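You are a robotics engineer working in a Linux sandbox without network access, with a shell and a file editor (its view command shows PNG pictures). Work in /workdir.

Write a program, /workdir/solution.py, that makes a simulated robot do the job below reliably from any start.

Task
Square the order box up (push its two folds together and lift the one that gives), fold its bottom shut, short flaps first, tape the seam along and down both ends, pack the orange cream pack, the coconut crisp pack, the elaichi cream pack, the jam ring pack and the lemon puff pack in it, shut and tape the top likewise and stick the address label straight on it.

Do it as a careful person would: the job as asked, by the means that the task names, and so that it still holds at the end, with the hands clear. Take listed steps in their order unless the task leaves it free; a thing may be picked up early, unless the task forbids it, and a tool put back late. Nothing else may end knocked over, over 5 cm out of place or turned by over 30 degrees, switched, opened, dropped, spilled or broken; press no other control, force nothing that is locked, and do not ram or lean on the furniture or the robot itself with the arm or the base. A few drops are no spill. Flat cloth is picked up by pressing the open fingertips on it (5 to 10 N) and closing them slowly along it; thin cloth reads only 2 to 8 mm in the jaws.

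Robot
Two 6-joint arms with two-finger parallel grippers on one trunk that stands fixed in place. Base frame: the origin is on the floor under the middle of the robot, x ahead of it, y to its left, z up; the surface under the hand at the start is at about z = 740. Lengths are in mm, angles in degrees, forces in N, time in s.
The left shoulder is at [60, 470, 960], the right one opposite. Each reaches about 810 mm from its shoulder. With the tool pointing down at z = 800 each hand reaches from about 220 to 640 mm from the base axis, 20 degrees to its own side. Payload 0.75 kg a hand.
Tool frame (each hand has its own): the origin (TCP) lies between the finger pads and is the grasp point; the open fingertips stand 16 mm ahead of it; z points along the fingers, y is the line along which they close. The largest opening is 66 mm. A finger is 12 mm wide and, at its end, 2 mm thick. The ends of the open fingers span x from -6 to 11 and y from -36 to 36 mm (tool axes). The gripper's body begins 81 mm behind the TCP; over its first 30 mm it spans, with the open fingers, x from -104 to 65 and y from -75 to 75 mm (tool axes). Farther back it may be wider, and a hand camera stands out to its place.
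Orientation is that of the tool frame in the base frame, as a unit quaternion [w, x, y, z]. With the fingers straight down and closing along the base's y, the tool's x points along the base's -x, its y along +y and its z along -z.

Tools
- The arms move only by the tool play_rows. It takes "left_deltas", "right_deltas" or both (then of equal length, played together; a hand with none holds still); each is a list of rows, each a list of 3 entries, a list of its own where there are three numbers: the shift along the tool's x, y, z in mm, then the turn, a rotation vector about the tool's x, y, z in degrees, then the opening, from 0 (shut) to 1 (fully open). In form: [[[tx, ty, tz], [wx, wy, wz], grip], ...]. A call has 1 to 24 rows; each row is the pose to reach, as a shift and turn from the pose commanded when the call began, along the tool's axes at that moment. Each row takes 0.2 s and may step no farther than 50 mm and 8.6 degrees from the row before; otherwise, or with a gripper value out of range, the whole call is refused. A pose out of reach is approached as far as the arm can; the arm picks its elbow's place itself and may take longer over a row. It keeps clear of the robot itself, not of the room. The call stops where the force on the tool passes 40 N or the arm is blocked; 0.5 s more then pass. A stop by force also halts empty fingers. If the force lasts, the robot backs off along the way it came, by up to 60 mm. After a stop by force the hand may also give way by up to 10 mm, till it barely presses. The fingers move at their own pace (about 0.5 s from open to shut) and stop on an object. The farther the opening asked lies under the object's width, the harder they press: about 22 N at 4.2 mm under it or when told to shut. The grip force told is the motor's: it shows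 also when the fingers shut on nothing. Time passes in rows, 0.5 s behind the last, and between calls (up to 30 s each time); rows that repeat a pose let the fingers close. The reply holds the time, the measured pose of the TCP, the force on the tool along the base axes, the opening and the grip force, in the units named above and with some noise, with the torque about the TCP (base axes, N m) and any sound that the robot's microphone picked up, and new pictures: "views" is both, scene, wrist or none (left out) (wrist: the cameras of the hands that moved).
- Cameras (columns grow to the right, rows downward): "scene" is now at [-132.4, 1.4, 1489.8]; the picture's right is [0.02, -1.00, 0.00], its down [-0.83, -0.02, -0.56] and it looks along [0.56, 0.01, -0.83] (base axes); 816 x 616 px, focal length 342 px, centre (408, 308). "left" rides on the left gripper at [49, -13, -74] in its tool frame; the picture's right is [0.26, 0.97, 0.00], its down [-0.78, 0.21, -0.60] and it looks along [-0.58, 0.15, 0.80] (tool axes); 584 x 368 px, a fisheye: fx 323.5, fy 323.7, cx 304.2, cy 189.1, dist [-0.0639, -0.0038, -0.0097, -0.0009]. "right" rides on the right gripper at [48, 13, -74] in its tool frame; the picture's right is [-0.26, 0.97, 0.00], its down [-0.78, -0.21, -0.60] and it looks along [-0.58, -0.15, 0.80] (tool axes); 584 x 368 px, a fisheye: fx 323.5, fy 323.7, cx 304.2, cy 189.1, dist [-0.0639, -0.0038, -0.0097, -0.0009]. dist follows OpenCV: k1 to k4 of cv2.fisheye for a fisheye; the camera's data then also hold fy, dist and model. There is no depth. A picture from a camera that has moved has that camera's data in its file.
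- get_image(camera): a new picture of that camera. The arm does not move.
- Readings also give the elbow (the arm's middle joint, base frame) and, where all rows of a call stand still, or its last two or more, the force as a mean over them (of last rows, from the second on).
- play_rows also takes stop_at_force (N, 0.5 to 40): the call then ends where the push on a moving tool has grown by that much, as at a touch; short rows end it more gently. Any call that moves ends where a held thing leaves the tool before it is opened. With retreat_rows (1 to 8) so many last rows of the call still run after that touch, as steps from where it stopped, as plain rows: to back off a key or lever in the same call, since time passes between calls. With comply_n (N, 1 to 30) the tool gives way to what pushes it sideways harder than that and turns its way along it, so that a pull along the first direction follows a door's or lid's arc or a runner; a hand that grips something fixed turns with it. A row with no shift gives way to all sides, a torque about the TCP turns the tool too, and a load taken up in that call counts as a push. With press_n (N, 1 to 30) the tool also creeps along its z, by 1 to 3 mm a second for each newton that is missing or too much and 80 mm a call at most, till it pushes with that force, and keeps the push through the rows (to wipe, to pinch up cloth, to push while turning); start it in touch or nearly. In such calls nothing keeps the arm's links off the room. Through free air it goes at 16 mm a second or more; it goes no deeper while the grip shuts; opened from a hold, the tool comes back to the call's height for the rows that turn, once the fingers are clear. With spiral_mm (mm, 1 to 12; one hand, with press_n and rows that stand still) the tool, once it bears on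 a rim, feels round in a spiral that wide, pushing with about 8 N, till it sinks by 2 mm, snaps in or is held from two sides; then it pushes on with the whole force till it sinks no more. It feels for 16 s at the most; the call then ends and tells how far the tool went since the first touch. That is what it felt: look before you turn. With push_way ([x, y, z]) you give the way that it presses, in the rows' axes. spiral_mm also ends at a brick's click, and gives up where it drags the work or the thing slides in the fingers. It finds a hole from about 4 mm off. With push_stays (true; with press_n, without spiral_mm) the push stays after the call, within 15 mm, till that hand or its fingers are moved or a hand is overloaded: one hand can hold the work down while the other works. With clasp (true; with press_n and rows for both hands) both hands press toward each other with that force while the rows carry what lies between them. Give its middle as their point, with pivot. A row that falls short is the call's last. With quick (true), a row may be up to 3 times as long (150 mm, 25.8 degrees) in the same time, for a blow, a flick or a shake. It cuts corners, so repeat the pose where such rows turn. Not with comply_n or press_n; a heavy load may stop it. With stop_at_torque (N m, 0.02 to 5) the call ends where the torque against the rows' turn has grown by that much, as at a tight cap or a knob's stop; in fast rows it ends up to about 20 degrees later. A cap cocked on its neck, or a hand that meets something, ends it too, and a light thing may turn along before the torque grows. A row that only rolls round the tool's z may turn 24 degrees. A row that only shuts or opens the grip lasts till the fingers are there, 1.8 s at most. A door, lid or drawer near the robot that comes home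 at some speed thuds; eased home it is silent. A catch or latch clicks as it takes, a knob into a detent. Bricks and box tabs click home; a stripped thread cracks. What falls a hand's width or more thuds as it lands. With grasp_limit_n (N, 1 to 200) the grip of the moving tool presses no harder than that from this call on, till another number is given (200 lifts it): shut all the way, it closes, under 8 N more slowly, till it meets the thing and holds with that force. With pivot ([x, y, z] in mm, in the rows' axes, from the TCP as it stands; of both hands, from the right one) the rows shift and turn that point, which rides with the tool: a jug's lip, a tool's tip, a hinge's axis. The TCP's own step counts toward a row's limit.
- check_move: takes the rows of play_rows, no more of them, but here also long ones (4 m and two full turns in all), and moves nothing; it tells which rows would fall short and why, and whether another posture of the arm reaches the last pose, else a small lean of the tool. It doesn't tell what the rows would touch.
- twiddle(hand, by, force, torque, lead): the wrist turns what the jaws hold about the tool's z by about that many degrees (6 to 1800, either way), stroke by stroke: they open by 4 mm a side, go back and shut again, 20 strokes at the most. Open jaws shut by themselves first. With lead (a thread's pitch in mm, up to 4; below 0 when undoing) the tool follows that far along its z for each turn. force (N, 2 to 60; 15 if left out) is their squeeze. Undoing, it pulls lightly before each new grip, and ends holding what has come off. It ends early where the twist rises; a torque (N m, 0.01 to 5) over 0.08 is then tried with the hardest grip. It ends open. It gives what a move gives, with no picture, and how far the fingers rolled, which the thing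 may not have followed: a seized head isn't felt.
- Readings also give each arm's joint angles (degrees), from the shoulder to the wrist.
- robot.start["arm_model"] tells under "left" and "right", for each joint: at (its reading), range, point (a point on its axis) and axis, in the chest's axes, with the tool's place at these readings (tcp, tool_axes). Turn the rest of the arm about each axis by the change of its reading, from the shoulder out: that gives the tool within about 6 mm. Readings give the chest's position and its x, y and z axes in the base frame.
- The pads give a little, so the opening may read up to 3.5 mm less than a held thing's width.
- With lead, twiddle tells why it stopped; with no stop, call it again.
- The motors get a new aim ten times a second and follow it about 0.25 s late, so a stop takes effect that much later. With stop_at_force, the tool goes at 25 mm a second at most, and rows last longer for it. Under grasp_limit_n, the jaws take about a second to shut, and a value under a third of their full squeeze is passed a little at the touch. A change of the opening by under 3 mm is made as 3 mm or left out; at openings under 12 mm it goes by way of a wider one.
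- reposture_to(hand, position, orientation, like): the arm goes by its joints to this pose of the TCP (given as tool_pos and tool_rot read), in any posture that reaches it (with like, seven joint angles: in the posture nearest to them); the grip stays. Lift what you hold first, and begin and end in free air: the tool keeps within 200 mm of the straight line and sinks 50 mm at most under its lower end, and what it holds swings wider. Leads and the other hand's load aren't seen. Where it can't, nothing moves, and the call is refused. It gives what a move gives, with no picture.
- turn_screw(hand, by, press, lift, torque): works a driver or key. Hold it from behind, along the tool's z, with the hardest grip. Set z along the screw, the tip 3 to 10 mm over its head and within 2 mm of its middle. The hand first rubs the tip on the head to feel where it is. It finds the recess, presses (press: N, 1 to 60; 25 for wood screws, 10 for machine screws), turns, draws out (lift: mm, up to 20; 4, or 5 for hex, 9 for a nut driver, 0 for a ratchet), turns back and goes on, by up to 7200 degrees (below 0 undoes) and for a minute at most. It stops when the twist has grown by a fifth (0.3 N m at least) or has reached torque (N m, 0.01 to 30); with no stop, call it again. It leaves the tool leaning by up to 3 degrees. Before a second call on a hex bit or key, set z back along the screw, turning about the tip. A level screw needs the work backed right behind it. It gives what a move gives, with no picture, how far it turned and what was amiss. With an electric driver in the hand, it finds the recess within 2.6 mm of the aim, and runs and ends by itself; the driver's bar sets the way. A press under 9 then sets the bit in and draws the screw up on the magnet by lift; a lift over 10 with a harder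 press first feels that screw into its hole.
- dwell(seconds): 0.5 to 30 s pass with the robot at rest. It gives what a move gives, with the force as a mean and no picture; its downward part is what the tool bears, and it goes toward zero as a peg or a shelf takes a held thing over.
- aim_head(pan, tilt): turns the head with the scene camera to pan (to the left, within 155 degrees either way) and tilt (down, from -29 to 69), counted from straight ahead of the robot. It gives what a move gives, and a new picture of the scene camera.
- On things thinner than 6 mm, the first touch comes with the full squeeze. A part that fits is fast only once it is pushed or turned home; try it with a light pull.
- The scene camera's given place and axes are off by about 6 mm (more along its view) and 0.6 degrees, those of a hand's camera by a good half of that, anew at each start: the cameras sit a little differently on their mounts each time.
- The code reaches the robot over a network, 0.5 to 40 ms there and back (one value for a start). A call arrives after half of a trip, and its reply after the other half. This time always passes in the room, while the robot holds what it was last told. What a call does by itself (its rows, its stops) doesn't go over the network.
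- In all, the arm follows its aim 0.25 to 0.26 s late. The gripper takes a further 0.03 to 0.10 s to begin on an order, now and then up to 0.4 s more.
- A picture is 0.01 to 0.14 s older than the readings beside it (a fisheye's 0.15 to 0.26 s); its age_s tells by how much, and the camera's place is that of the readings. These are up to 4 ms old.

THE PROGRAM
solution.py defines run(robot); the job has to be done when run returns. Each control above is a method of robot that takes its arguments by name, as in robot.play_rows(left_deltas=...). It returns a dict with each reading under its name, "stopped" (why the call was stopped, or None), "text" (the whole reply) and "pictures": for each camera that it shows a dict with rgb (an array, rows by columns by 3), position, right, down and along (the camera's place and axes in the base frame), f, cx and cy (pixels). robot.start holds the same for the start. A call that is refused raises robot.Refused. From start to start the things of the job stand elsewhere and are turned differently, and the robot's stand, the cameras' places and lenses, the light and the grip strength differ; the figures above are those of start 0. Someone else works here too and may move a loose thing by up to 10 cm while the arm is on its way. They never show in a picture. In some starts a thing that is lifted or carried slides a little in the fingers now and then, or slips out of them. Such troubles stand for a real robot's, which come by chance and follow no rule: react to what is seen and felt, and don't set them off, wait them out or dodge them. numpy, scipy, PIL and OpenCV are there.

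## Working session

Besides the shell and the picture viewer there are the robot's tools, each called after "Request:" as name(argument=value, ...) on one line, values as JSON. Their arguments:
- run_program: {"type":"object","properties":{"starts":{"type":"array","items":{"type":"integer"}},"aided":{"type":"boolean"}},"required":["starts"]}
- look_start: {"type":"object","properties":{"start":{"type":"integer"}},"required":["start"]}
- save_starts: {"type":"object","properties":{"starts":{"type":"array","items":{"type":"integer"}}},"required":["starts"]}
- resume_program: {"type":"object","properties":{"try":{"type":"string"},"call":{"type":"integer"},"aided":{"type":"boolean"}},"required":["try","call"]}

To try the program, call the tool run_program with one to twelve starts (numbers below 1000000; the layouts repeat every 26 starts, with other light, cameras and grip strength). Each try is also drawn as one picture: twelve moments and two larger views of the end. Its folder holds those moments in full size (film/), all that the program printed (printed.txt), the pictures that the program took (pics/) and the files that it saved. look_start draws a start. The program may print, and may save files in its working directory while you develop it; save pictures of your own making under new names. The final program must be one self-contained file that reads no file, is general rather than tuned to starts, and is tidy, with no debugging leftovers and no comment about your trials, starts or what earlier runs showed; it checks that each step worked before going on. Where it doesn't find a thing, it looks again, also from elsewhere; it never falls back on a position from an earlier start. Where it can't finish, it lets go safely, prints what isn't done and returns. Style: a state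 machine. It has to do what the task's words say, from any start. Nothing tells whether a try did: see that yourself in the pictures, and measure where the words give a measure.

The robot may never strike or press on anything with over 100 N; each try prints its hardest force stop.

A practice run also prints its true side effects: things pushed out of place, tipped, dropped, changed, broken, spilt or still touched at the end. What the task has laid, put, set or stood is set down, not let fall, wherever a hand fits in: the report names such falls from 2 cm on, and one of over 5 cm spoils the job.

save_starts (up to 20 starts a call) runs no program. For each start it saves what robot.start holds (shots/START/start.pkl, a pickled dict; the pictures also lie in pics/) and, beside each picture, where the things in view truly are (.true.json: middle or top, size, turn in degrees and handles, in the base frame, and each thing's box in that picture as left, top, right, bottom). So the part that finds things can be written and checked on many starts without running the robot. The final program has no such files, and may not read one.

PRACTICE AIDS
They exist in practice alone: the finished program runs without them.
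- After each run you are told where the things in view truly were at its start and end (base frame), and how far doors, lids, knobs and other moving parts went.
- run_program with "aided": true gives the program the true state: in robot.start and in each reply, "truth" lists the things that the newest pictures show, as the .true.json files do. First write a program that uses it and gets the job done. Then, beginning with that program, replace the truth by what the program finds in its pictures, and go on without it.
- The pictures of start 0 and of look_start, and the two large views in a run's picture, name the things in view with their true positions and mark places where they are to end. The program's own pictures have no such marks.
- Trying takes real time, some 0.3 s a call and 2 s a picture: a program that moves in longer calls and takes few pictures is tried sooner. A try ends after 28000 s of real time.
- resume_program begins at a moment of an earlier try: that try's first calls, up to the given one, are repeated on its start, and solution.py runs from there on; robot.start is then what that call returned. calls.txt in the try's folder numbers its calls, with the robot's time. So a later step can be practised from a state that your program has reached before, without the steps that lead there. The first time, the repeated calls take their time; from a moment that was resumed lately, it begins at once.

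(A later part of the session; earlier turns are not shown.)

View /workdir/tmp/m.png

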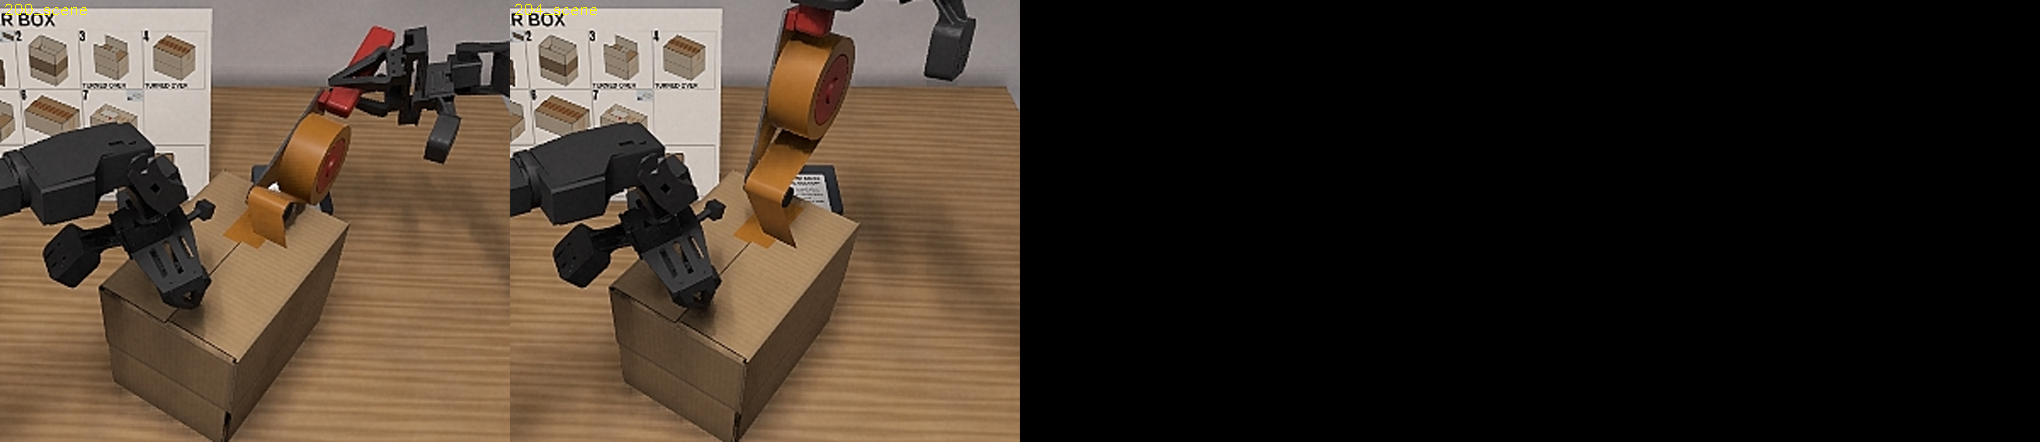

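```bash
cd /workdir; ls; wc -l src/*.py steps.py tap.py dry.py solution.py; cat solution.py
```

```text
__pycache__
build.sh
cams.py
dev.py
dry.py
last
last.sh
lib.py
pics
recal.py
runs
sfm.py
shots
solution.py
src
start0
steps.py
tap.py
tmp
tools_m.py
  157 src/a_geom.py
  203 src/b_arms.py
  138 src/c_calib.py
  118 src/d_paths.py
  104 steps.py
  114 tap.py
   63 dry.py
   15 solution.py
  912 total
import sys; sys.path.insert(0,'/workdir')
from steps import *
@guard
def run(robot):
    b=restore(robot,'047_start1',192); L,R=b.arms; VERB[0]=False
    p,l,w=site(b); top=p+Z*57
    def at(e,z,a=0,fe=0,fz=0): return gun_pose(b,top+l*e+Z*z,l,a,l*fe-Z*fz)
    def go(*K):
        for k in K: st=b.go(R,at(*k),step=8,wait=1); say(b.robot.n,k,roller(b),st or '')
    go((-40,12,-15,0,5),(-40,12,-30,0,4),(-40,12,-42,0,3),(-40,12,-50,0,3),(-40,14,-57,0,3),(-40,16,-63,0,3)); b.look()
    go((-40,40,-45),(-40,70,-10)); b.look()
    q,T=L.goal; b.go(L,(q,T,None,O),(q+Z*20,T),step=10); T=frame(lean(l*.5-w,18),l+w*.5); q=top-w*74+l*40-T@vec(-4,0,17); L.contact=vec(-4,0,17)
    b.go(R,at(-140,70,-10)); b.go(L,(q+Z*25,T,.1)); b.go(L,(q,T),(q,T,None,-Z*18),step=10); show(b,'hold',L)
    K=[(-40,50,35),(-40,12,35),(-40,12,35,0,3),(-10,12,35,0,3),(20,12,38,0,5),(50,12,42,0,7),(90,12,48,0,7),(124,12,55,0,7),(128,16,57),(165,16,62),(160,-8,68),(146,-8,68,-3),(146,-8,68,-6),(146,-28,68,-6),(146,-55,68,-6),(146,-55,50,-4),(147,-55,40,-3),(148,-55,32,-3)]
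    reach(b,R,[at(*k) for k in K]); go(*K[1:-3]); b.look(); go(*K[-3:]); go((190,-50,50),(190,40,50),(150,70,50)); b.look(); show(b)
```

```bash
cd /workdir; cat src/a_geom.py src/b_arms.py
```

```text
import cv2
import numpy as np
from scipy.optimize import least_squares
from scipy.spatial.distance import cdist
from scipy.spatial.transform import Rotation

X, Y, Z = np.eye(3)
TABLE = 740.0


class Trouble(Exception):
    """A step did not give the result that it should have."""


# ---------------------------------------------------------------- geometry

def vec(*values):
    return np.array(values, float)


def unit(v):
    return np.asarray(v, float) / np.linalg.norm(v)


def sind(a):
    return np.sin(np.radians(a))


def cosd(a):
    return np.cos(np.radians(a))


def wrap(a, period=360.0):
    return (a + period / 2) % period - period / 2


def heading(v):
    return np.degrees(np.arctan2(v[1], v[0]))


def turn(v):
    """Rotation matrix of a rotation vector in degrees."""
    return cv2.Rodrigues(np.radians(np.asarray(v, float)))[0]


def turn_of(R):
    return np.degrees(Rotation.from_matrix(R).as_rotvec())


def frame(z, y):
    """Tool axes from the way the fingers point and the line they close along."""
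    z = unit(z)
    y = unit(y - z * (y @ z))
    return np.column_stack([np.cross(y, z), y, z])


def from_quat(q):
    return Rotation.from_quat([q[1], q[2], q[3], q[0]]).as_matrix()


def to_quat(R):
    x, y, z, w = Rotation.from_matrix(R).as_quat().tolist()
    return [w, x, y, z]


# -------------------------------------------------------------- kinematics
# Joints: waist, shoulder, elbow, forearm roll, wrist pitch, wrist roll.

UPPER_ARM, FOREARM, HAND, ELBOW_CRANK = 305.9, 300.0, 200.0, 11.25
JOINT_LOW = vec(-175, -104, 2, -175, -105, -175)
JOINT_HIGH = vec(175, 70, 178, 175, 126, 175)


def chain(shoulder, q):
    """Tool position and axes, and a point and the axis of each joint."""
    waist = turn(Z * q[0])
    elbow = shoulder + waist @ vec(sind(q[1] + ELBOW_CRANK), 0, cosd(q[1] + ELBOW_CRANK)) * UPPER_ARM
    fore = waist @ turn(Y * (q[1] + q[2] - 90))
    wrist = elbow + FOREARM * fore[:, 0]
    rolled = fore @ turn(X * q[3])
    hand = rolled @ turn(Y * q[4]) @ turn(X * q[5])
    R = np.column_stack([-hand[:, 2], hand[:, 1], hand[:, 0]])
    points = np.array([shoulder, shoulder, elbow, wrist, wrist, wrist])
    axes = np.array([Z, waist[:, 1], waist[:, 1], fore[:, 0], rolled[:, 1], hand[:, 0]])
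    return wrist + HAND * R[:, 2], R, points, axes


def jacobian(shoulder, q, at):
    """Shift of a point (mm) and turn (degrees) for a degree of each joint."""
    _, _, points, axes = chain(shoulder, q)
    return np.vstack([np.radians(np.cross(axes, at - points)).T, axes.T])


def postures(shoulder, p, R):
    """Both wrist postures that give a tool pose; none if it is out of reach."""
    w = p - HAND * R[:, 2] - shoulder
    d = np.linalg.norm(w)
    if not 60 < d < UPPER_ARM + FOREARM - 0.5:
        return []
    lift = np.degrees(np.arccos((UPPER_ARM ** 2 + d * d - FOREARM ** 2) / (2 * UPPER_ARM * d)))
    bend = np.degrees(np.arccos((d * d - UPPER_ARM ** 2 - FOREARM ** 2) / (2 * UPPER_ARM * FOREARM)))
    arm = [heading(w), np.degrees(np.arctan2(np.hypot(w[0], w[1]), w[2])) - lift - ELBOW_CRANK, bend + ELBOW_CRANK]
    fore = turn(Z * arm[0]) @ turn(Y * (arm[1] + arm[2] - 90))
    M = fore.T @ np.column_stack([R[:, 2], R[:, 1], -R[:, 0]])
    a, b, c = np.degrees([np.arctan2(M[1, 0], -M[2, 0]), np.arccos(np.clip(M[0, 0], -1, 1)),
                          np.arctan2(M[0, 1], M[0, 2])])
    return [vec(*arm, a, b, c), vec(*arm, wrap(a + 180), -b, wrap(c + 180))]


def joint_room(q):
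    """Degrees left to the nearest joint limit."""
    return min((q - JOINT_LOW).min(), (JOINT_HIGH - q).min())


# ----------------------------------------------------------------- cameras

class View:
    """A picture with the pose and the lens of the camera that took it."""

    def __init__(self, picture):
        self.rgb = picture['rgb']
        self.p = np.array(picture['position'], float)
        u, _, vt = np.linalg.svd(np.column_stack([picture['right'], picture['down'], picture['along']]))
        self.R = u @ vt
        self.focal = vec(picture['f'], picture.get('fy', picture['f']))
        self.centre = vec(picture['cx'], picture['cy'])
        self.dist = picture.get('dist')

    def _stretch(self, angle):
        a2, k = angle * angle, self.dist
        return 1 + a2 * (k[0] + a2 * (k[1] + a2 * (k[2] + a2 * k[3])))

    def pixel(self, points):
        q = (np.asarray(points, float) - self.p) @ self.R
        if self.dist is None:
            return q[..., :2] / np.maximum(q[..., 2:], 1.0) * self.focal + self.centre
        r = np.hypot(q[..., 0], q[..., 1]) + 1e-9
        angle = np.arctan2(r, q[..., 2])
        scale = angle * self._stretch(np.minimum(angle, 1.15)) / r
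        return q[..., :2] * scale[..., None] * self.focal + self.centre

    def ray(self, pixels):
        m = (np.asarray(pixels, float) - self.centre) / self.focal
        if self.dist is None:
            q = np.concatenate([m, np.ones_like(m[..., :1])], -1)
        else:
            r = np.linalg.norm(m, axis=-1, keepdims=True) + 1e-9
            angle = r
            for _ in range(10):
                angle = r / self._stretch(np.minimum(angle, 1.15))
            q = np.concatenate([m / r * np.sin(angle), np.cos(angle)], -1)
        q = q @ self.R.T
        return q / np.linalg.norm(q, axis=-1, keepdims=True)

    def on_level(self, pixels, z):
        d = self.ray(pixels)
        return self.p + d * (z - self.p[2]) / d[..., 2:]


# -------------------------------------------------------------------- arms

TIP = 16.0                                              # fingertips ahead of the TCP
SAG = vec(0, 0.15, -0.10, 0, 0, 0)                      # motors rest this far off their aim ...
SAG_PER_NM = vec(0, 0.145, 0.155, 0.45, 0.30, 0.5)      # ... and this much more under load
GIVE_PER_NM = vec(0.8, 0.21, 0.25, 0.9, 0.45, 4.5)       # what they give to a push on the tool
DRAG = vec(0.08, 0.20, 0.14, 0.17, 0.25, 0.30)          # friction makes them trail by this ...
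DRAG_PER_NM = vec(0, 0.085, 0.105, 0.40, 0.05, 0.3)     # ... and by this much more under load


class Arm:
    """One arm. Poses are true ones: joint offsets, sag and friction are allowed for here."""

    def __init__(self, name, reading):
        self.name = name
        self.side = 1 if name == 'left' else -1
        self.signs = vec(-1, 1, 1, -1, 1, -1) if name == 'left' else np.ones(6)
        self.shoulder = np.array(reading['chest position']) + reading['arm_model'][name]['point'][1]
        self.offset = np.zeros(6)
        self.mount = (np.zeros(3), np.eye(3))
        self.way = np.zeros(6)
        self.load = (0.0, np.zeros(3))
        self.push = np.zeros(3)
        self.contact = TIP * Z
        self.carried = np.zeros((0, 3))
        self.read(reading)
        self.grip = min(1.0, self.opening / 66)
        self.aim = (self.read_p, self.read_R)
        self.goal_q = self.q

    def read(self, reading):
        self.motors = np.array(reading[self.name + '_joint angles'])[[0, 1, 3, 4, 5, 6]] * self.signs
        self.read_p = np.array(reading[self.name + '_tool_pos'])
        self.read_R = from_quat(reading[self.name + '_tool_rot'])
        self.force = np.array(reading[self.name + '_wrist_force'])
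        self.opening = reading[self.name + '_opening']

    @property
    def q(self):
        return self.motors + self.offset

    @property
    def pose(self):
        """Where the tool is."""
        p, R = chain(self.shoulder, self.q)[:2]
        p0, R0 = chain(self.shoulder, self.motors)[:2]
        return self.read_p + p - p0, R @ R0.T @ self.read_R

    @property
    def goal(self):
        """Where the tool was last sent."""
        return chain(self.shoulder, self.goal_q)[:2]

    @property
    def lag(self):
        """How far the tool is held off its goal."""
        return self.pose[0] - self.goal[0]

    def solve(self, p, R, near=None):
        """The joint angles for a pose that lie nearest to the given ones."""
        near = self.goal_q if near is None else near
        found = postures(self.shoulder, p, R)
        if not found:
            raise Trouble(f'the {self.name} arm cannot reach {np.round(p)}')
        return min(found, key=lambda q: np.abs(q - near).sum())

    def torque(self, q):
        """What the weight of the arm and its load puts on each joint (N m)."""
        p, R, points, axes = chain(self.shoulder, q)
        shoulder, elbow, wrist = points[1:4]
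        weights = [((shoulder + elbow) / 2, 7.8, 2), (elbow + 0.35 * (wrist - elbow), 3.1, 3),
                   (elbow + 0.8 * (wrist - elbow), 3.9, 4), (wrist + 40 * R[:, 2], 1.2, 5),
                   (wrist + 100 * R[:, 2] - 10 * R[:, 0], 6.4, 6), (p + R @ self.load[1], self.load[0], 6)]
        torque = np.zeros(6)
        for at, newtons, joints in weights:
            torque[:joints] += newtons / 1000 * (np.cross(at - points, -Z) * axes).sum(1)[:joints]
        return torque

    def give(self, q):
        """How the joints yield (degrees) to a newton along each axis at the point of contact."""
        p, R, points, axes = chain(self.shoulder, q)
        return GIVE_PER_NM[:, None] * np.cross(axes, p + R @ self.contact - points) / 1000

    @property
    def felt(self):
        """The force with which the tool pushes, from how far the joints are held off their aim."""
        give, off = self.give(self.q), self.q - self.goal_q
        trust = 1 / vec(0.1, 0.2, 0.2, 0.3, 0.25, 0.5)
        return self.push - np.linalg.lstsq(give * trust[:, None], off * trust, rcond=None)[0]

    def command(self, q, way, push):
        """The pose to command so that the joints, moving this way, rest at q and push with this force."""
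        torque = self.torque(q)
        lead = (DRAG + DRAG_PER_NM * np.abs(torque)) * way - SAG - SAG_PER_NM * torque + self.give(q) @ push
        return chain(self.shoulder, q - self.offset + lead)[:2]

    def plan(self, path):
        """Rows (joints, way, commanded pose, grip, push) along a path of (position, axes, grip, push)."""
        q, way, rows = self.goal_q, self.way, []
        for p, R, grip, push in path:
            new = self.solve(p, R, q)
            if joint_room(new - self.offset) < 1 or np.abs(new - q).max() > 22:
                raise Trouble(f'the {self.name} arm has no posture for {np.round(p)}')
            q, way = new, np.clip(way + (new - q) / 0.15, -1, 1)
            rows.append((q, way, self.command(q, way, push), grip, push))
        return rows


class Body:
    """The robot: both arms and the cameras."""

    def __init__(self, robot):
        self.robot = robot
        self.left, self.right = self.arms = Arm('left', robot.start), Arm('right', robot.start)
        self.head_shift, self.head_turn = np.zeros(3), np.eye(3)
        self.blocks = {}

    def call(self, name, **arguments):
        try:
            reply = getattr(self.robot, name)(**arguments)
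        except self.robot.Refused as refusal:
            raise Trouble(f'{name} was refused: {refusal}') from None
        if 'left_tool_pos' in reply:
            for arm in self.arms:
                arm.read(reply)
        return reply

    def look(self, arm=None):
        """A picture from an arm's camera or, with none, from the head's."""
        name = arm.name if arm else 'scene'
        self.call('dwell', seconds=0.5)
        view = View(self.call('get_image', camera=name)['pictures'][name])
        view.arm = arm
        if arm is None:
            view.p, view.R = view.p + self.head_shift, self.head_turn @ view.R
        else:
            p, view.tool = arm.pose
            to_true = view.tool @ arm.read_R.T
            view.p = p + to_true @ (view.p - arm.read_p) + view.tool @ arm.mount[0]
            view.R = view.tool @ arm.mount[1] @ arm.read_R.T @ view.R
            view.q = arm.q
        return view

    def swing(self, arm, q):
        """Takes an arm through free air to these joint angles."""
        way = np.clip(arm.way + (q - arm.q) / 0.15, -1, 1)
        p, R = arm.command(q, way, np.zeros(3))
        like = np.insert((q - arm.offset) * arm.signs, 2, 0.0)
        reply = self.call('reposture_to', hand=arm.name, position=p.tolist(), orientation=to_quat(R),
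                          like=like.tolist())
        arm.goal_q, arm.way, arm.aim, arm.push = q, way, (p, R), np.zeros(3)
        if reply['stopped']:
            arm.goal_q, arm.aim = arm.q, (arm.read_p, arm.read_R)
            raise Trouble(f'the {arm.name} arm was stopped on its way')

    def move(self, routes, step=30.0, spin=6.0, wait=0, **options):
        """Moves arms in step along their lists of (position, axes, grip, push); None keeps a value.

        Returns why the move was stopped, or None."""
        paths = {arm: [(*arm.goal, arm.grip, arm.push)] for arm in routes}
        for i in range(max(map(len, routes.values()))):
            legs, count = {}, 1
            for arm, route in routes.items():
                old = paths[arm][-1]
                new = tuple(route[min(i, len(route) - 1)]) + (None,) * 3
                p, R, grip, push = (was if now is None else now for was, now in zip(old, new))
                shift, twist, more = p - old[0], turn_of(old[1].T @ R), push - old[3]
                legs[arm] = (old, shift, twist, grip, more)
                count = max(count, np.linalg.norm(shift) / step + np.linalg.norm(more) / 3,
                            np.linalg.norm(twist) / spin + np.linalg.norm(more) / 10)
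            count = int(np.ceil(count - 1e-6))
            for arm, (old, shift, twist, grip, more) in legs.items():
                paths[arm] += [(old[0] + shift * k / count, old[1] @ turn(twist * k / count), grip,
                                old[3] + more * k / count) for k in range(1, count + 1)]
        plans = {arm: arm.plan(path[1:] + path[-1:] * wait) for arm, path in paths.items()}
        for first in range(0, len(next(iter(plans.values()))), 24):
            stopped = self._play({arm: rows[first:first + 24] for arm, rows in plans.items()}, options)
            if stopped:
                return stopped
        return None

    def _play(self, plans, options):
        deltas = {arm.name + '_deltas': [[(arm.aim[1].T @ (p - arm.aim[0])).tolist(),
                                          turn_of(arm.aim[1].T @ R).tolist(), float(grip)]
                                         for _, _, (p, R), grip, _ in rows] for arm, rows in plans.items()}
        reply = self.call('play_rows', **deltas, **options)
        stopped = reply['stopped']
        for arm, rows in plans.items():
            if stopped:
                _, arm.way, _, arm.grip, _ = min(rows, key=lambda row: np.abs(row[0] - arm.q).sum())
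                arm.goal_q, arm.aim, arm.push = arm.q, (arm.read_p, arm.read_R), np.zeros(3)
            else:
                arm.goal_q, arm.way, arm.aim, arm.grip, arm.push = rows[-1]
        for arm in plans:
            if any(key.startswith(arm.name + ' hand out of reach') for key in reply):
                arm.goal_q, arm.aim = arm.q, arm.command(arm.q, arm.way, arm.push)
                raise Trouble(f'the {arm.name} arm fell short of its path')
        return stopped

    def go(self, arm, *route, **options):
        return self.move({arm: route}, **options)
```

```bash
cd /workdir; cat src/c_calib.py src/d_paths.py; cat tap.py
```

```text
# ------------------------------------------------------------- calibration

LABEL_LEVEL = TABLE + 75
REST = {'left': vec(14, -29, 110, 0, 99, 14), 'right': vec(-14, -29, 110, 0, 99, -14)}
SURVEY = {'left': [(-30, -22, 123, -6, 63, -62), (-57, -10, 104, 20, 69, -150), (-43, 35, 35, 11, 64, -135),
                   (-44, 38, 70, 17, 112, -45), (-18, 4, 132, 140, 27, -24), (-66, 19, 115, 68, 68, 120),
                   (-37, 18, 70, 14, 60, 89), (2, 8, 120, -72, 57, 30)],
          'right': [(21, -24, 126, 35, 44, 23), (18, 10, 117, 79, 33, -17), (36, 52, 60, 92, 38, -20),
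                    (50, 58, 25, -16, 77, 20), (74, 60, 37, -72, 102, -25), (72, 21, 92, -28, 36, -3),
                    (18, 7, 87, -6, 42, -150), (7, 29, 72, 51, 89, 19)]}


def finger_mask(views):
    """True where the pictures of one hand show the room and not its own fingers."""
    bright = np.percentile([view.rgb.max(2) for view in views], 70, axis=0)
    return cv2.erode((bright > 0.5 * np.median(bright[:120, 200:400])).astype(np.uint8), np.ones((9, 9))) > 0


def match_features(views, masks):
    """Each view's key points, and the pairs of them that look alike in two views."""
    sift = cv2.SIFT_create(1500, contrastThreshold=0.012)
    pixels, looks, pairs = [], [], {}
    for view, mask in zip(views, masks):
        keys, look = sift.detectAndCompute(cv2.cvtColor(view.rgb, cv2.COLOR_RGB2GRAY), mask)
        if look is None or len(keys) < 10:
            raise Trouble('a camera shows nothing')
        pixels.append(np.array([key.pt for key in keys]) - 0.25)
        looks.append(np.sqrt(look / look.sum(1, keepdims=True)))
    for i in range(len(views)):
        for j in range(i):
            likeness = looks[i] @ looks[j].T
            rows, best = np.arange(len(likeness)), likeness.argmax(1)
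            first = likeness[rows, best]
            mutual = likeness.max(0)[best] == first
            likeness[rows, best] = 0
            good = mutual & (1 - first < 0.6 * (1 - likeness.max(1)))
            pairs[i, j] = np.column_stack([rows[good], best[good]])
    return pixels, pairs


def triangulate(origins, rays):
    across = np.eye(3) - rays[:, :, None] * rays[:, None, :]
    return np.linalg.solve(across.sum(0) + 1e-9 * np.eye(3), np.einsum('nij,nj->i', across, origins))


def landmarks(views, pixels, pairs, gate):
    """Points seen in several views whose rays meet within the gate (degrees), and their sightings."""
    rays = [view.ray(p) for view, p in zip(views, pixels)]
    groups = {}
    for (i, j), found in pairs.items():
        normal = np.cross(views[j].p - views[i].p, rays[i][found[:, 0]])
        miss = np.abs((normal * rays[j][found[:, 1]]).sum(1)) / np.linalg.norm(normal, axis=1)
        for a, b in found[miss < sind(gate)].tolist():
            one, other = groups.get((i, a), {i: a}), groups.get((j, b), {j: b})
            if not one.keys() & other.keys():
                joined = {**one, **other}
                groups.update({key: joined for key in joined.items()})
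    points, sightings = [], []
    for group in {id(group): group for group in groups.values()}.values():
        origins = np.array([views[i].p for i in group])
        ways = np.array([rays[i][k] for i, k in group.items()])
        if len(group) < (3 if gate > 1 else 2) or np.ptp(ways, axis=0).max() < 0.12:
            continue
        point = triangulate(origins, ways)
        cosine = ((point - origins) * ways).sum(1) / np.linalg.norm(point - origins, axis=1)
        if cosine.min() > cosd(gate) and TABLE - 30 < point[2] < TABLE + 350 and 150 < point[0] < 1100:
            sightings += [(i, len(points), *pixels[i][k]) for i, k in group.items()]
            points.append(point)
    return np.array(points), np.array(sightings)


def adjust(views, shifts, prior, points, sightings, on_label):
    """Bundle adjustment; moves the views and returns their summed shifts and each sighting's miss."""
    seen_by, which = sightings[:, :2].astype(int).T
    count = len(views)
    for _ in range(8):
        miss, by_point = np.zeros((len(which), 2)), np.zeros((len(which), 2, 3))
        for i, view in enumerate(views):
            own = seen_by == i
            at = view.pixel(points[which[own]])
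            miss[own] = at - sightings[own, 2:]
            by_point[own] = np.stack([view.pixel(points[which[own]] + 0.01 * e) - at for e in np.eye(3)], 2) * 100
        lever = points[which] - np.array([view.p for view in views])[seen_by]
        by_view = np.concatenate([-by_point, np.radians(np.cross(by_point, lever[:, None]))], 2)
        size = np.linalg.norm(miss, axis=1)
        weight = 2 / (1 + (size / max(0.5, 1.5 * np.median(size))) ** 2)
        view_rows = np.zeros((len(which), 2, count, 6))
        view_rows[np.arange(len(which)), :, seen_by] = by_view
        view_rows = view_rows.reshape(len(which), 2, -1)
        full = np.concatenate([by_point, view_rows, miss[..., None]], 2) * np.sqrt(weight)[:, None, None]
        blocks = np.zeros((len(points), 3, full.shape[2]))
        np.add.at(blocks, which, np.einsum('nai,naj->nij', full[..., :3], full))
        blocks[on_label, 2, 2] += 0.3
        blocks[on_label, 2, -1] += 0.3 * np.clip(points[on_label, 2] - LABEL_LEVEL, -5, 5)
        solved = np.linalg.solve(blocks[..., :3] + 1e-4 * np.eye(3), blocks[..., 3:])
        flat = full[..., 3:].reshape(2 * len(which), -1)
        normal = flat.T @ flat - blocks[..., 3:].reshape(-1, 6 * count + 1).T @ solved.reshape(-1, 6 * count + 1)
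        change = -np.linalg.solve(normal[:-1, :-1] + prior, normal[:-1, -1] + prior @ shifts)
        points = points - solved @ np.append(change, 1)
        shifts = shifts + change
        for view, step in zip(views, change.reshape(-1, 6)):
            view.p, view.R = view.p + step[:3], turn(step[3:]) @ view.R
    return shifts, size


def calibrate(body, views, label):
    """Finds the joint offsets and how the cameras sit from overlapping pictures of the table."""
    for arm in body.arms:
        arm.clear = finger_mask([view for view in views if view.arm is arm])
    spread = np.concatenate([vec(1, 1, 1, 2.5, 1.5, 1.5, 2.5, 2.5, 2.5, 0.35, 0.35, 0.35)] * 2
                            + [vec(6, 6, 8, 0.6, 0.6, 0.6)]) ** 2
    model, loose = np.zeros((6 * len(views), 30)), np.eye(6 * len(views)) * 1e-3
    for i, view in enumerate(views):
        rows = slice(6 * i, 6 * i + 6)
        if view.arm is None:
            model[rows, 24:] = np.eye(6)
        else:
            first = 12 * body.arms.index(view.arm)
            joints = jacobian(view.arm.shoulder, view.q, view.p)
            model[rows, first:first + 12] = np.hstack([joints, np.kron(np.eye(2), view.tool)])
            loose[rows, rows] += joints * vec(0.03, 0.03, 0.03, 0.05, 0.05, 0.05) ** 2 @ joints.T
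    prior = np.linalg.inv(model * spread @ model.T + loose)
    pixels, pairs = match_features(views, [view.arm and view.arm.clear.astype(np.uint8) for view in views])
    shifts = np.zeros(6 * len(views))
    for gate in (5.0, 1.5, 0.5, 0.4):
        points, sightings = landmarks(views, pixels, pairs, gate)
        if len(points) < 40:
            raise Trouble('too few landmarks to calibrate on')
        on_label = (np.abs(points - label) < (45, 30, 8)).all(1) & (gate < 1)
        shifts, miss = adjust(views, shifts, prior, points, sightings, on_label)
    found = spread * (model.T @ prior @ shifts)
    for arm, own in zip(body.arms, found[:24].reshape(2, 12)):
        arm.offset, arm.goal_q = arm.offset + own[:6], arm.goal_q + own[:6]
        arm.mount = (arm.mount[0] + own[6:9], turn(own[9:]) @ arm.mount[1])
    body.head_shift, body.head_turn = body.head_shift + found[24:27], turn(found[27:]) @ body.head_turn
    return np.bincount(sightings[miss < 1.5, 0].astype(int), minlength=len(views))


# ------------------------------------------------------- ways through free air

class Block:
    """A box-shaped piece of the room that the arms keep out of."""

    def __init__(self, centre, size, axes=np.eye(3)):
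        self.centre, self.half, self.axes = np.asarray(centre, float), np.asarray(size, float) / 2, axes

    def distance(self, points):
        over = np.abs((points - self.centre) @ self.axes) - self.half
        return np.linalg.norm(np.maximum(over, 0), axis=-1) + np.minimum(over.max(-1), 0)


FURNITURE = [Block((600, 0, TABLE - 200), (2000, 2000, 400)), Block((-330, 0, 433), (1000, 1400, 800)),
             Block((-170, 0, 1200), (200, 200, 800))]


def lattice(xs, ys, zs):
    return np.stack(np.meshgrid(xs, ys, zs), -1).reshape(-1, 3).astype(float)


PALM = np.vstack([lattice((-22, 22), np.linspace(-76, 76, 7), (-97, -71)), lattice((40, 62), (-24, 24), (-90, -70)),
                  lattice((-42, 20), (-35, 0, 35), (-120, -150, -175, -200)),
                  *(lattice([x], (-23, 23), [z]) for x, z in ((-100, -92), (-117, -117), (-80, -135), (-70, -100)))])
FINGER = vec((-4, 1, 17), (8, 1, 17), (-11, 10, 0), (11, 10, 0), (-19, 20, -25), (16, 20, -25), (-27, 25, -48),
             (27, 25, -48), (-19, 5, -25), (16, 5, -25))


def outline(arm, q):
    """Balls (centres and radii) that cover an arm and what it carries."""
    p, R, joints, _ = chain(arm.shoulder, q)
    finger = FINGER + Y * arm.grip * 33
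    hand = p + np.vstack([PALM, finger, finger * (1, -1, 1), arm.carried]) @ R.T
    links = np.vstack([np.linspace(joints[1], joints[2], 7), np.linspace(joints[2], joints[3], 9)])
    return np.vstack([hand, links]), np.repeat((0.0, 40.0), (len(hand), len(links)))


def clearance(body, arm, q):
    """How far an arm at these joint angles stays from the room and from the other arm."""
    points, radii = outline(arm, q)
    other = body.left if arm is body.right else body.right
    others, other_radii = outline(other, other.goal_q)
    room = min((block.distance(points) - radii).min() for block in FURNITURE + list(body.blocks.values()))
    return min(room, (cdist(points, others) - radii[:, None] - other_radii).min() - 10)


def leg_is_free(body, arm, one, other, margins):
    """Whether a straight way of the joints keeps its distance and is one that reposture_to takes."""
    count = int(np.abs((other - one) * (3, 3, 2, 1, 1, 0.6)).sum() / 7) + 2
    ends = np.array([chain(arm.shoulder, q)[0] for q in (one, other)])
    for k in sorted(np.linspace(0, 1, count), key=lambda k: abs(k - 0.5)):
        q = one + (other - one) * k
        p = chain(arm.shoulder, q)[0]
        if p[2] < ends[:, 2].min() - 40 or np.linalg.norm(p - ends[0] - (ends[1] - ends[0]) * k) > 170:
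            return False
        margin = min(30, margins[0] + k * count * 5, margins[1] + (1 - k) * count * 5)
        if clearance(body, arm, q) < margin:
            return False
    return True


def find_way(body, arm, goal):
    """Joint angles to pass through on a free way to the goal: two trees grow towards each other."""
    random = np.random.default_rng(0)
    trees = [[([q], min(30, clearance(body, arm, q) - 3))] for q in (arm.goal_q, goal)]

    def joins(one, other):
        return leg_is_free(body, arm, one[0][-1], other[0][-1], (one[1], other[1]))

    def nearest(tree, q):
        return sorted(tree, key=lambda node: np.abs(node[0][-1] - q).sum() + 60 * len(node[0]))

    if joins(trees[0][0], trees[1][0]):
        return [goal]
    for attempt in range(600):
        own, other = trees[attempt % 2], trees[1 - attempt % 2]
        mix = random.uniform(0, 1, 2)
        q = own[0][0][0] + (other[0][0][0] - own[0][0][0]) * mix[0]
        q[:3] += (REST[arm.name][:3] - q[:3]) * mix[1]
        q = q + random.normal(0, 1, 6) * (10, 10, 10, 20, 20, 20) * min(2, attempt / 30)
        if joint_room(q) < 8 or abs(q[4]) < 12 or clearance(body, arm, q) < 35:
            continue
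        parent = next((node for node in nearest(own, q)[:2] if joins(node, ([q], 30))), None)
        if parent:
            own.append((parent[0] + [q], 30))
            for node in nearest(other, q)[:3]:
                if joins(own[-1], node):
                    way = own[-1][0] + node[0][::-1]
                    return (way[::-1] if attempt % 2 else way)[1:]
    raise Trouble(f'the {arm.name} arm finds no free way')


def travel(body, arm, goal):
    """Takes an arm to these joint angles without touching anything."""
    for q in find_way(body, arm, goal):
        body.swing(arm, q)


def posture_for(arm, route, margin=4):
    """Joint angles for the first pose of a route from which the arm can follow all of it with most room."""
    rated = []
    for first in postures(arm.shoulder, *route[0][:2]):
        q, room = first, joint_room(first)
        for (p0, R0, *_), (p1, R1, *_) in zip(route, route[1:]):
            twist = turn_of(R0.T @ R1)
            count = int(max(np.linalg.norm(p1 - p0) / 30, np.linalg.norm(twist) / 6)) + 1
            for k in np.linspace(0, 1, count + 1)[1:]:
                found = postures(arm.shoulder, p0 + (p1 - p0) * k, R0 @ turn(twist * k))
                new = min(found, key=lambda near: np.abs(near - q).sum(), default=q + 90)
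                room = min(room, joint_room(new), abs(new[4]) - 4, 2 * (22 - np.abs(new - q).max()))
                q = new
        if room > margin:
            rated.append((min(room, 20) - np.abs(first - arm.goal_q).sum() / 100, first))
    if not rated:
        raise Trouble(f'the {arm.name} arm has no posture for {np.round(route[0][0])}')
    return max(rated, key=lambda item: item[0])[1]
"""development tap around the robot: log, pictures, truth, snapshots"""
import os,sys,pickle,builtins,time
os.environ.setdefault('OMP_NUM_THREADS','1')
from lib import *
np.set_printoptions(precision=1,suppress=True,linewidth=220)
_out=[None]
def say(*a):
    builtins.print(*a,file=_out[0] or sys.stdout,flush=True)
class Tap:
    def __init__(s,robot,n=0):
        _out[0]=open('out.txt','w'); s.robot=robot; s.Refused=robot.Refused; s.start=robot.start; s.n=n; s.truth={}; s.now={}; s.log=open('log.pkl','wb'); s.take('start',{},robot.start)
    def take(s,name,k,r):
        if r.get('truth'): s.now={t['name'].replace('order box ',''):t for t in r['truth']}; s.truth.update(s.now)
        for c,d in (r.get('pictures') or {}).items():
            os.makedirs('p',exist_ok=True); cv2.imwrite(f'p/{s.n:03d}_{c}.png',d['rgb'][...,::-1])
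        s.reply=r
        rr={a:b for a,b in r.items() if a not in('pictures','text')}; rr['pictures']={c:{a:b for a,b in d.items() if a!='rgb'} for c,d in (r.get('pictures') or {}).items()}
        pickle.dump(dict(n=s.n,name=name,k=k,r=rr),s.log); s.log.flush()
    def __getattr__(s,name):
        def f(**k):
            try: r=getattr(s.robot,name)(**k)
            except s.Refused as e: say('REFUSED',name,e); raise
            s.n+=1; s.take(name,k,r); return r
        return f
def readlog(run):
    f=open(f'/workdir/runs/{run}/log.pkl','rb'); L=[]
    while True:
        try: L.append(pickle.load(f))
        except EOFError: return L
SHOWQ=[False]
def I(v): return '('+' '.join(str(int(round(x))) for x in v)+')'
def armstr(a):
    p,R=a.pose; return f'{a.name[0].upper()}{I(p)} lag{I(a.lag)} push{I(a.felt)} F{I(a.force)} o{a.opening:.0f}'+(f' q{I(a.q)}' if SHOWQ[0] else '')
def extra(r):
    return {k:v for k,v in r.items() if k not in('text','pictures','truth','time','stopped','taken','arm_model') and not k.startswith(('left_','right_','chest','head')) and 'joints allow' not in k and 'stops so' not in k} or ''
VERB=[True]
def auto(body):
    t=body.robot; body.robot=None; os.makedirs('snap',exist_ok=True); f=f'snap/{t.n}.pkl'; pickle.dump(body,open(f,'wb')); body.robot=t
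def _wrap():
    play,swing,look=Body._play,Body.swing,Body.look
    def _play(s,plans,options):
        st=play(s,plans,options)
        if VERB[0] or st: say(s.robot.n,' | '.join(armstr(a) for a in plans),(st or '')[:90],extra(s.robot.reply))
        auto(s); return st
    def _swing(s,arm,q):
        try: swing(s,arm,q); auto(s)
        finally:
            if VERB[0]: say(s.robot.n,'swing',armstr(arm),(s.robot.reply['stopped'] or '')[:90],extra(s.robot.reply))
    def _look(s,arm=None):
        v=look(s,arm); v.n=s.robot.n; d={k:x for k,x in v.__dict__.items() if k not in('rgb','arm')}; d['name']=arm.name if arm else 'scene'; d['truth']=s.robot.now
        pickle.dump(d,open(f'p/{v.n:03d}_{d["name"]}.pkl','wb'))
        if VERB[0]: say(v.n,'look',d['name'])
        auto(s); return v
    Body._play,Body.swing,Body.look=_play,_swing,_look
_wrap()
def loadview(f):
    f=f[:-4] if f[-4]=='.' else f
    v=View.__new__(View); v.__dict__.update(pickle.load(open(f+'.pkl','rb'))); v.rgb=cv2.imread(f+'.png')[...,::-1].copy(); v.arm=None; return v
def snap(obj,body,tag=''):
    """save state at the current call number"""
    t=body.robot; body.robot=None; os.makedirs('snap',exist_ok=True); pickle.dump(obj,open(f'snap/{t.n}.pkl','wb')); body.robot=t; say('--- SNAP',t.n,tag)
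def restore(robot,run,n):
    obj=pickle.load(open(f'/workdir/runs/{run}/snap/{n}.pkl','rb')); body=obj if isinstance(obj,Body) else obj.body; body.robot=Tap(robot,n)
    for a in body.arms:
        a.__dict__.setdefault('push',np.zeros(3)); a.__dict__.setdefault('contact',TIP*Z); a.__dict__.setdefault('carried',np.zeros((0,3)))
    body.__dict__.setdefault('blocks',{})
    return obj
def angles(b):
    T=b.robot.now
    say('   ANG',' '.join(f"{''.join(w[0] for w in n.split())}={t['now']:.3g}" for n,t in sorted(T.items()) if 'now' in t),'| box',*[T.get('order box',{}).get(k) for k in('centre','yaw','tilt')])
def tell(b,*names):
    for n,t in b.robot.now.items():
        if any(k in n for k in names): say('   T',n,{k:v for k,v in t.items() if k not in('name','box','moves','shut_open')})
def save(f,im): cv2.imwrite(f,np.ascontiguousarray(im[...,::-1]))
def tip(p,R,g=None,f=None): return (p-TIP*R[:,2],R,g,f)
def lookpose(arm,target,direction,dist,up=Z):
    s=-arm.side; cam=vec(48.5,13*s,-74); al=unit([-0.58,-0.15*s,0.8]); dn=unit([-0.78,-0.21*s,-0.6])
    R=frame(direction,up)@frame(al,dn).T
    return np.array(target)-unit(direction)*dist-R@cam,R
def best(arm,p,R):
    qs=[q for q in postures(arm.shoulder,p,R) if joint_room(q)>4]
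    if not qs: raise Trouble(f'no posture {p}')
    return max(qs,key=lambda q:q[4])
def ortho(v,o,ex,ey,xr,yr,s=2.0,grid=20):
    xs=np.arange(xr[0],xr[1],1/s); ys=np.arange(yr[0],yr[1],1/s)
    u=v.pixel(o+xs[None,:,None]*ex+ys[:,None,None]*ey).astype(np.float32); im=cv2.remap(v.rgb,u[...,0],u[...,1],cv2.INTER_CUBIC)
    if grid:
        gx=range(int(np.ceil(xr[0]/grid))*grid,int(xr[1]),grid); gy=range(int(np.ceil(yr[0]/grid))*grid,int(yr[1]),grid)
        for x in gx:
            for y in gy: cv2.circle(im,(int((x-xr[0])*s),int((y-yr[0])*s)),1,(0,255,255),-1)
            if x%(2*grid)==0: cv2.putText(im,str(x),(int((x-xr[0])*s)-8,10),0,0.35,(0,255,255),1)
        for y in gy:
            if y%(2*grid)==0: cv2.putText(im,str(y),(0,int((y-yr[0])*s)+4),0,0.35,(0,255,255),1)
    return im
def true_box(b,T=None):
    """centre and axes (length, width, height) of the squared box from the truth"""
    T=T or b.robot.now; P=[];Q=[]
    S={'front':vec(0,-1,0),'back':vec(0,1,0),'left':vec(1,0,0),'right':vec(-1,0,0)}
    for n,t in T.items():
        w=n.split(); c=t.get('centre') or t.get('middle')
        if n=='order box': w=['front','wall']
        if w[0] not in S or c is None: continue
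        s=S[w[0]]; long=s[1]!=0; p=s*(92 if long else 132)
        if w[-1]=='flap':
            a=t['now']; u=Z*(1 if w[1]=='top' else -1); p=s*(90 if long else 130)+u*(53 if long else 49)+46*(u*cosd(a)-s*sind(a))+2*(s*cosd(a)+u*sind(a))
        P.append(p); Q.append(c)
    P=np.array(P); Q=np.array(Q,float); u,_,vt=np.linalg.svd((Q-Q.mean(0)).T@(P-P.mean(0))); R=u@np.diag([1,1,np.linalg.det(u@vt)])@vt
    p=Q.mean(0)-R@P.mean(0); return p,R,np.abs(P@R.T+p-Q).max()
def boxstr(b):
    T=b.robot.now
    try: p,R,e=true_box(b); s=f'box{I(p)} l{heading(R[:,0]):.0f}/{np.degrees(np.arcsin(R[2,0])):.0f} w/{np.degrees(np.arcsin(R[2,1])):.0f} h/{np.degrees(np.arcsin(R[2,2])):.0f} e{e:.0f}'
    except Exception as x: s='box?'
    return s+' '+' '.join(f"{''.join(w[0] for w in n.split())}={t['now']:.0f}" for n,t in sorted(T.items()) if 'now' in t and (abs(t['now'])>1.5) and n!='back wall')
def show(b,t='',*arms): say(b.robot.n,t,*[armstr(a) for a in arms],boxstr(b))
```

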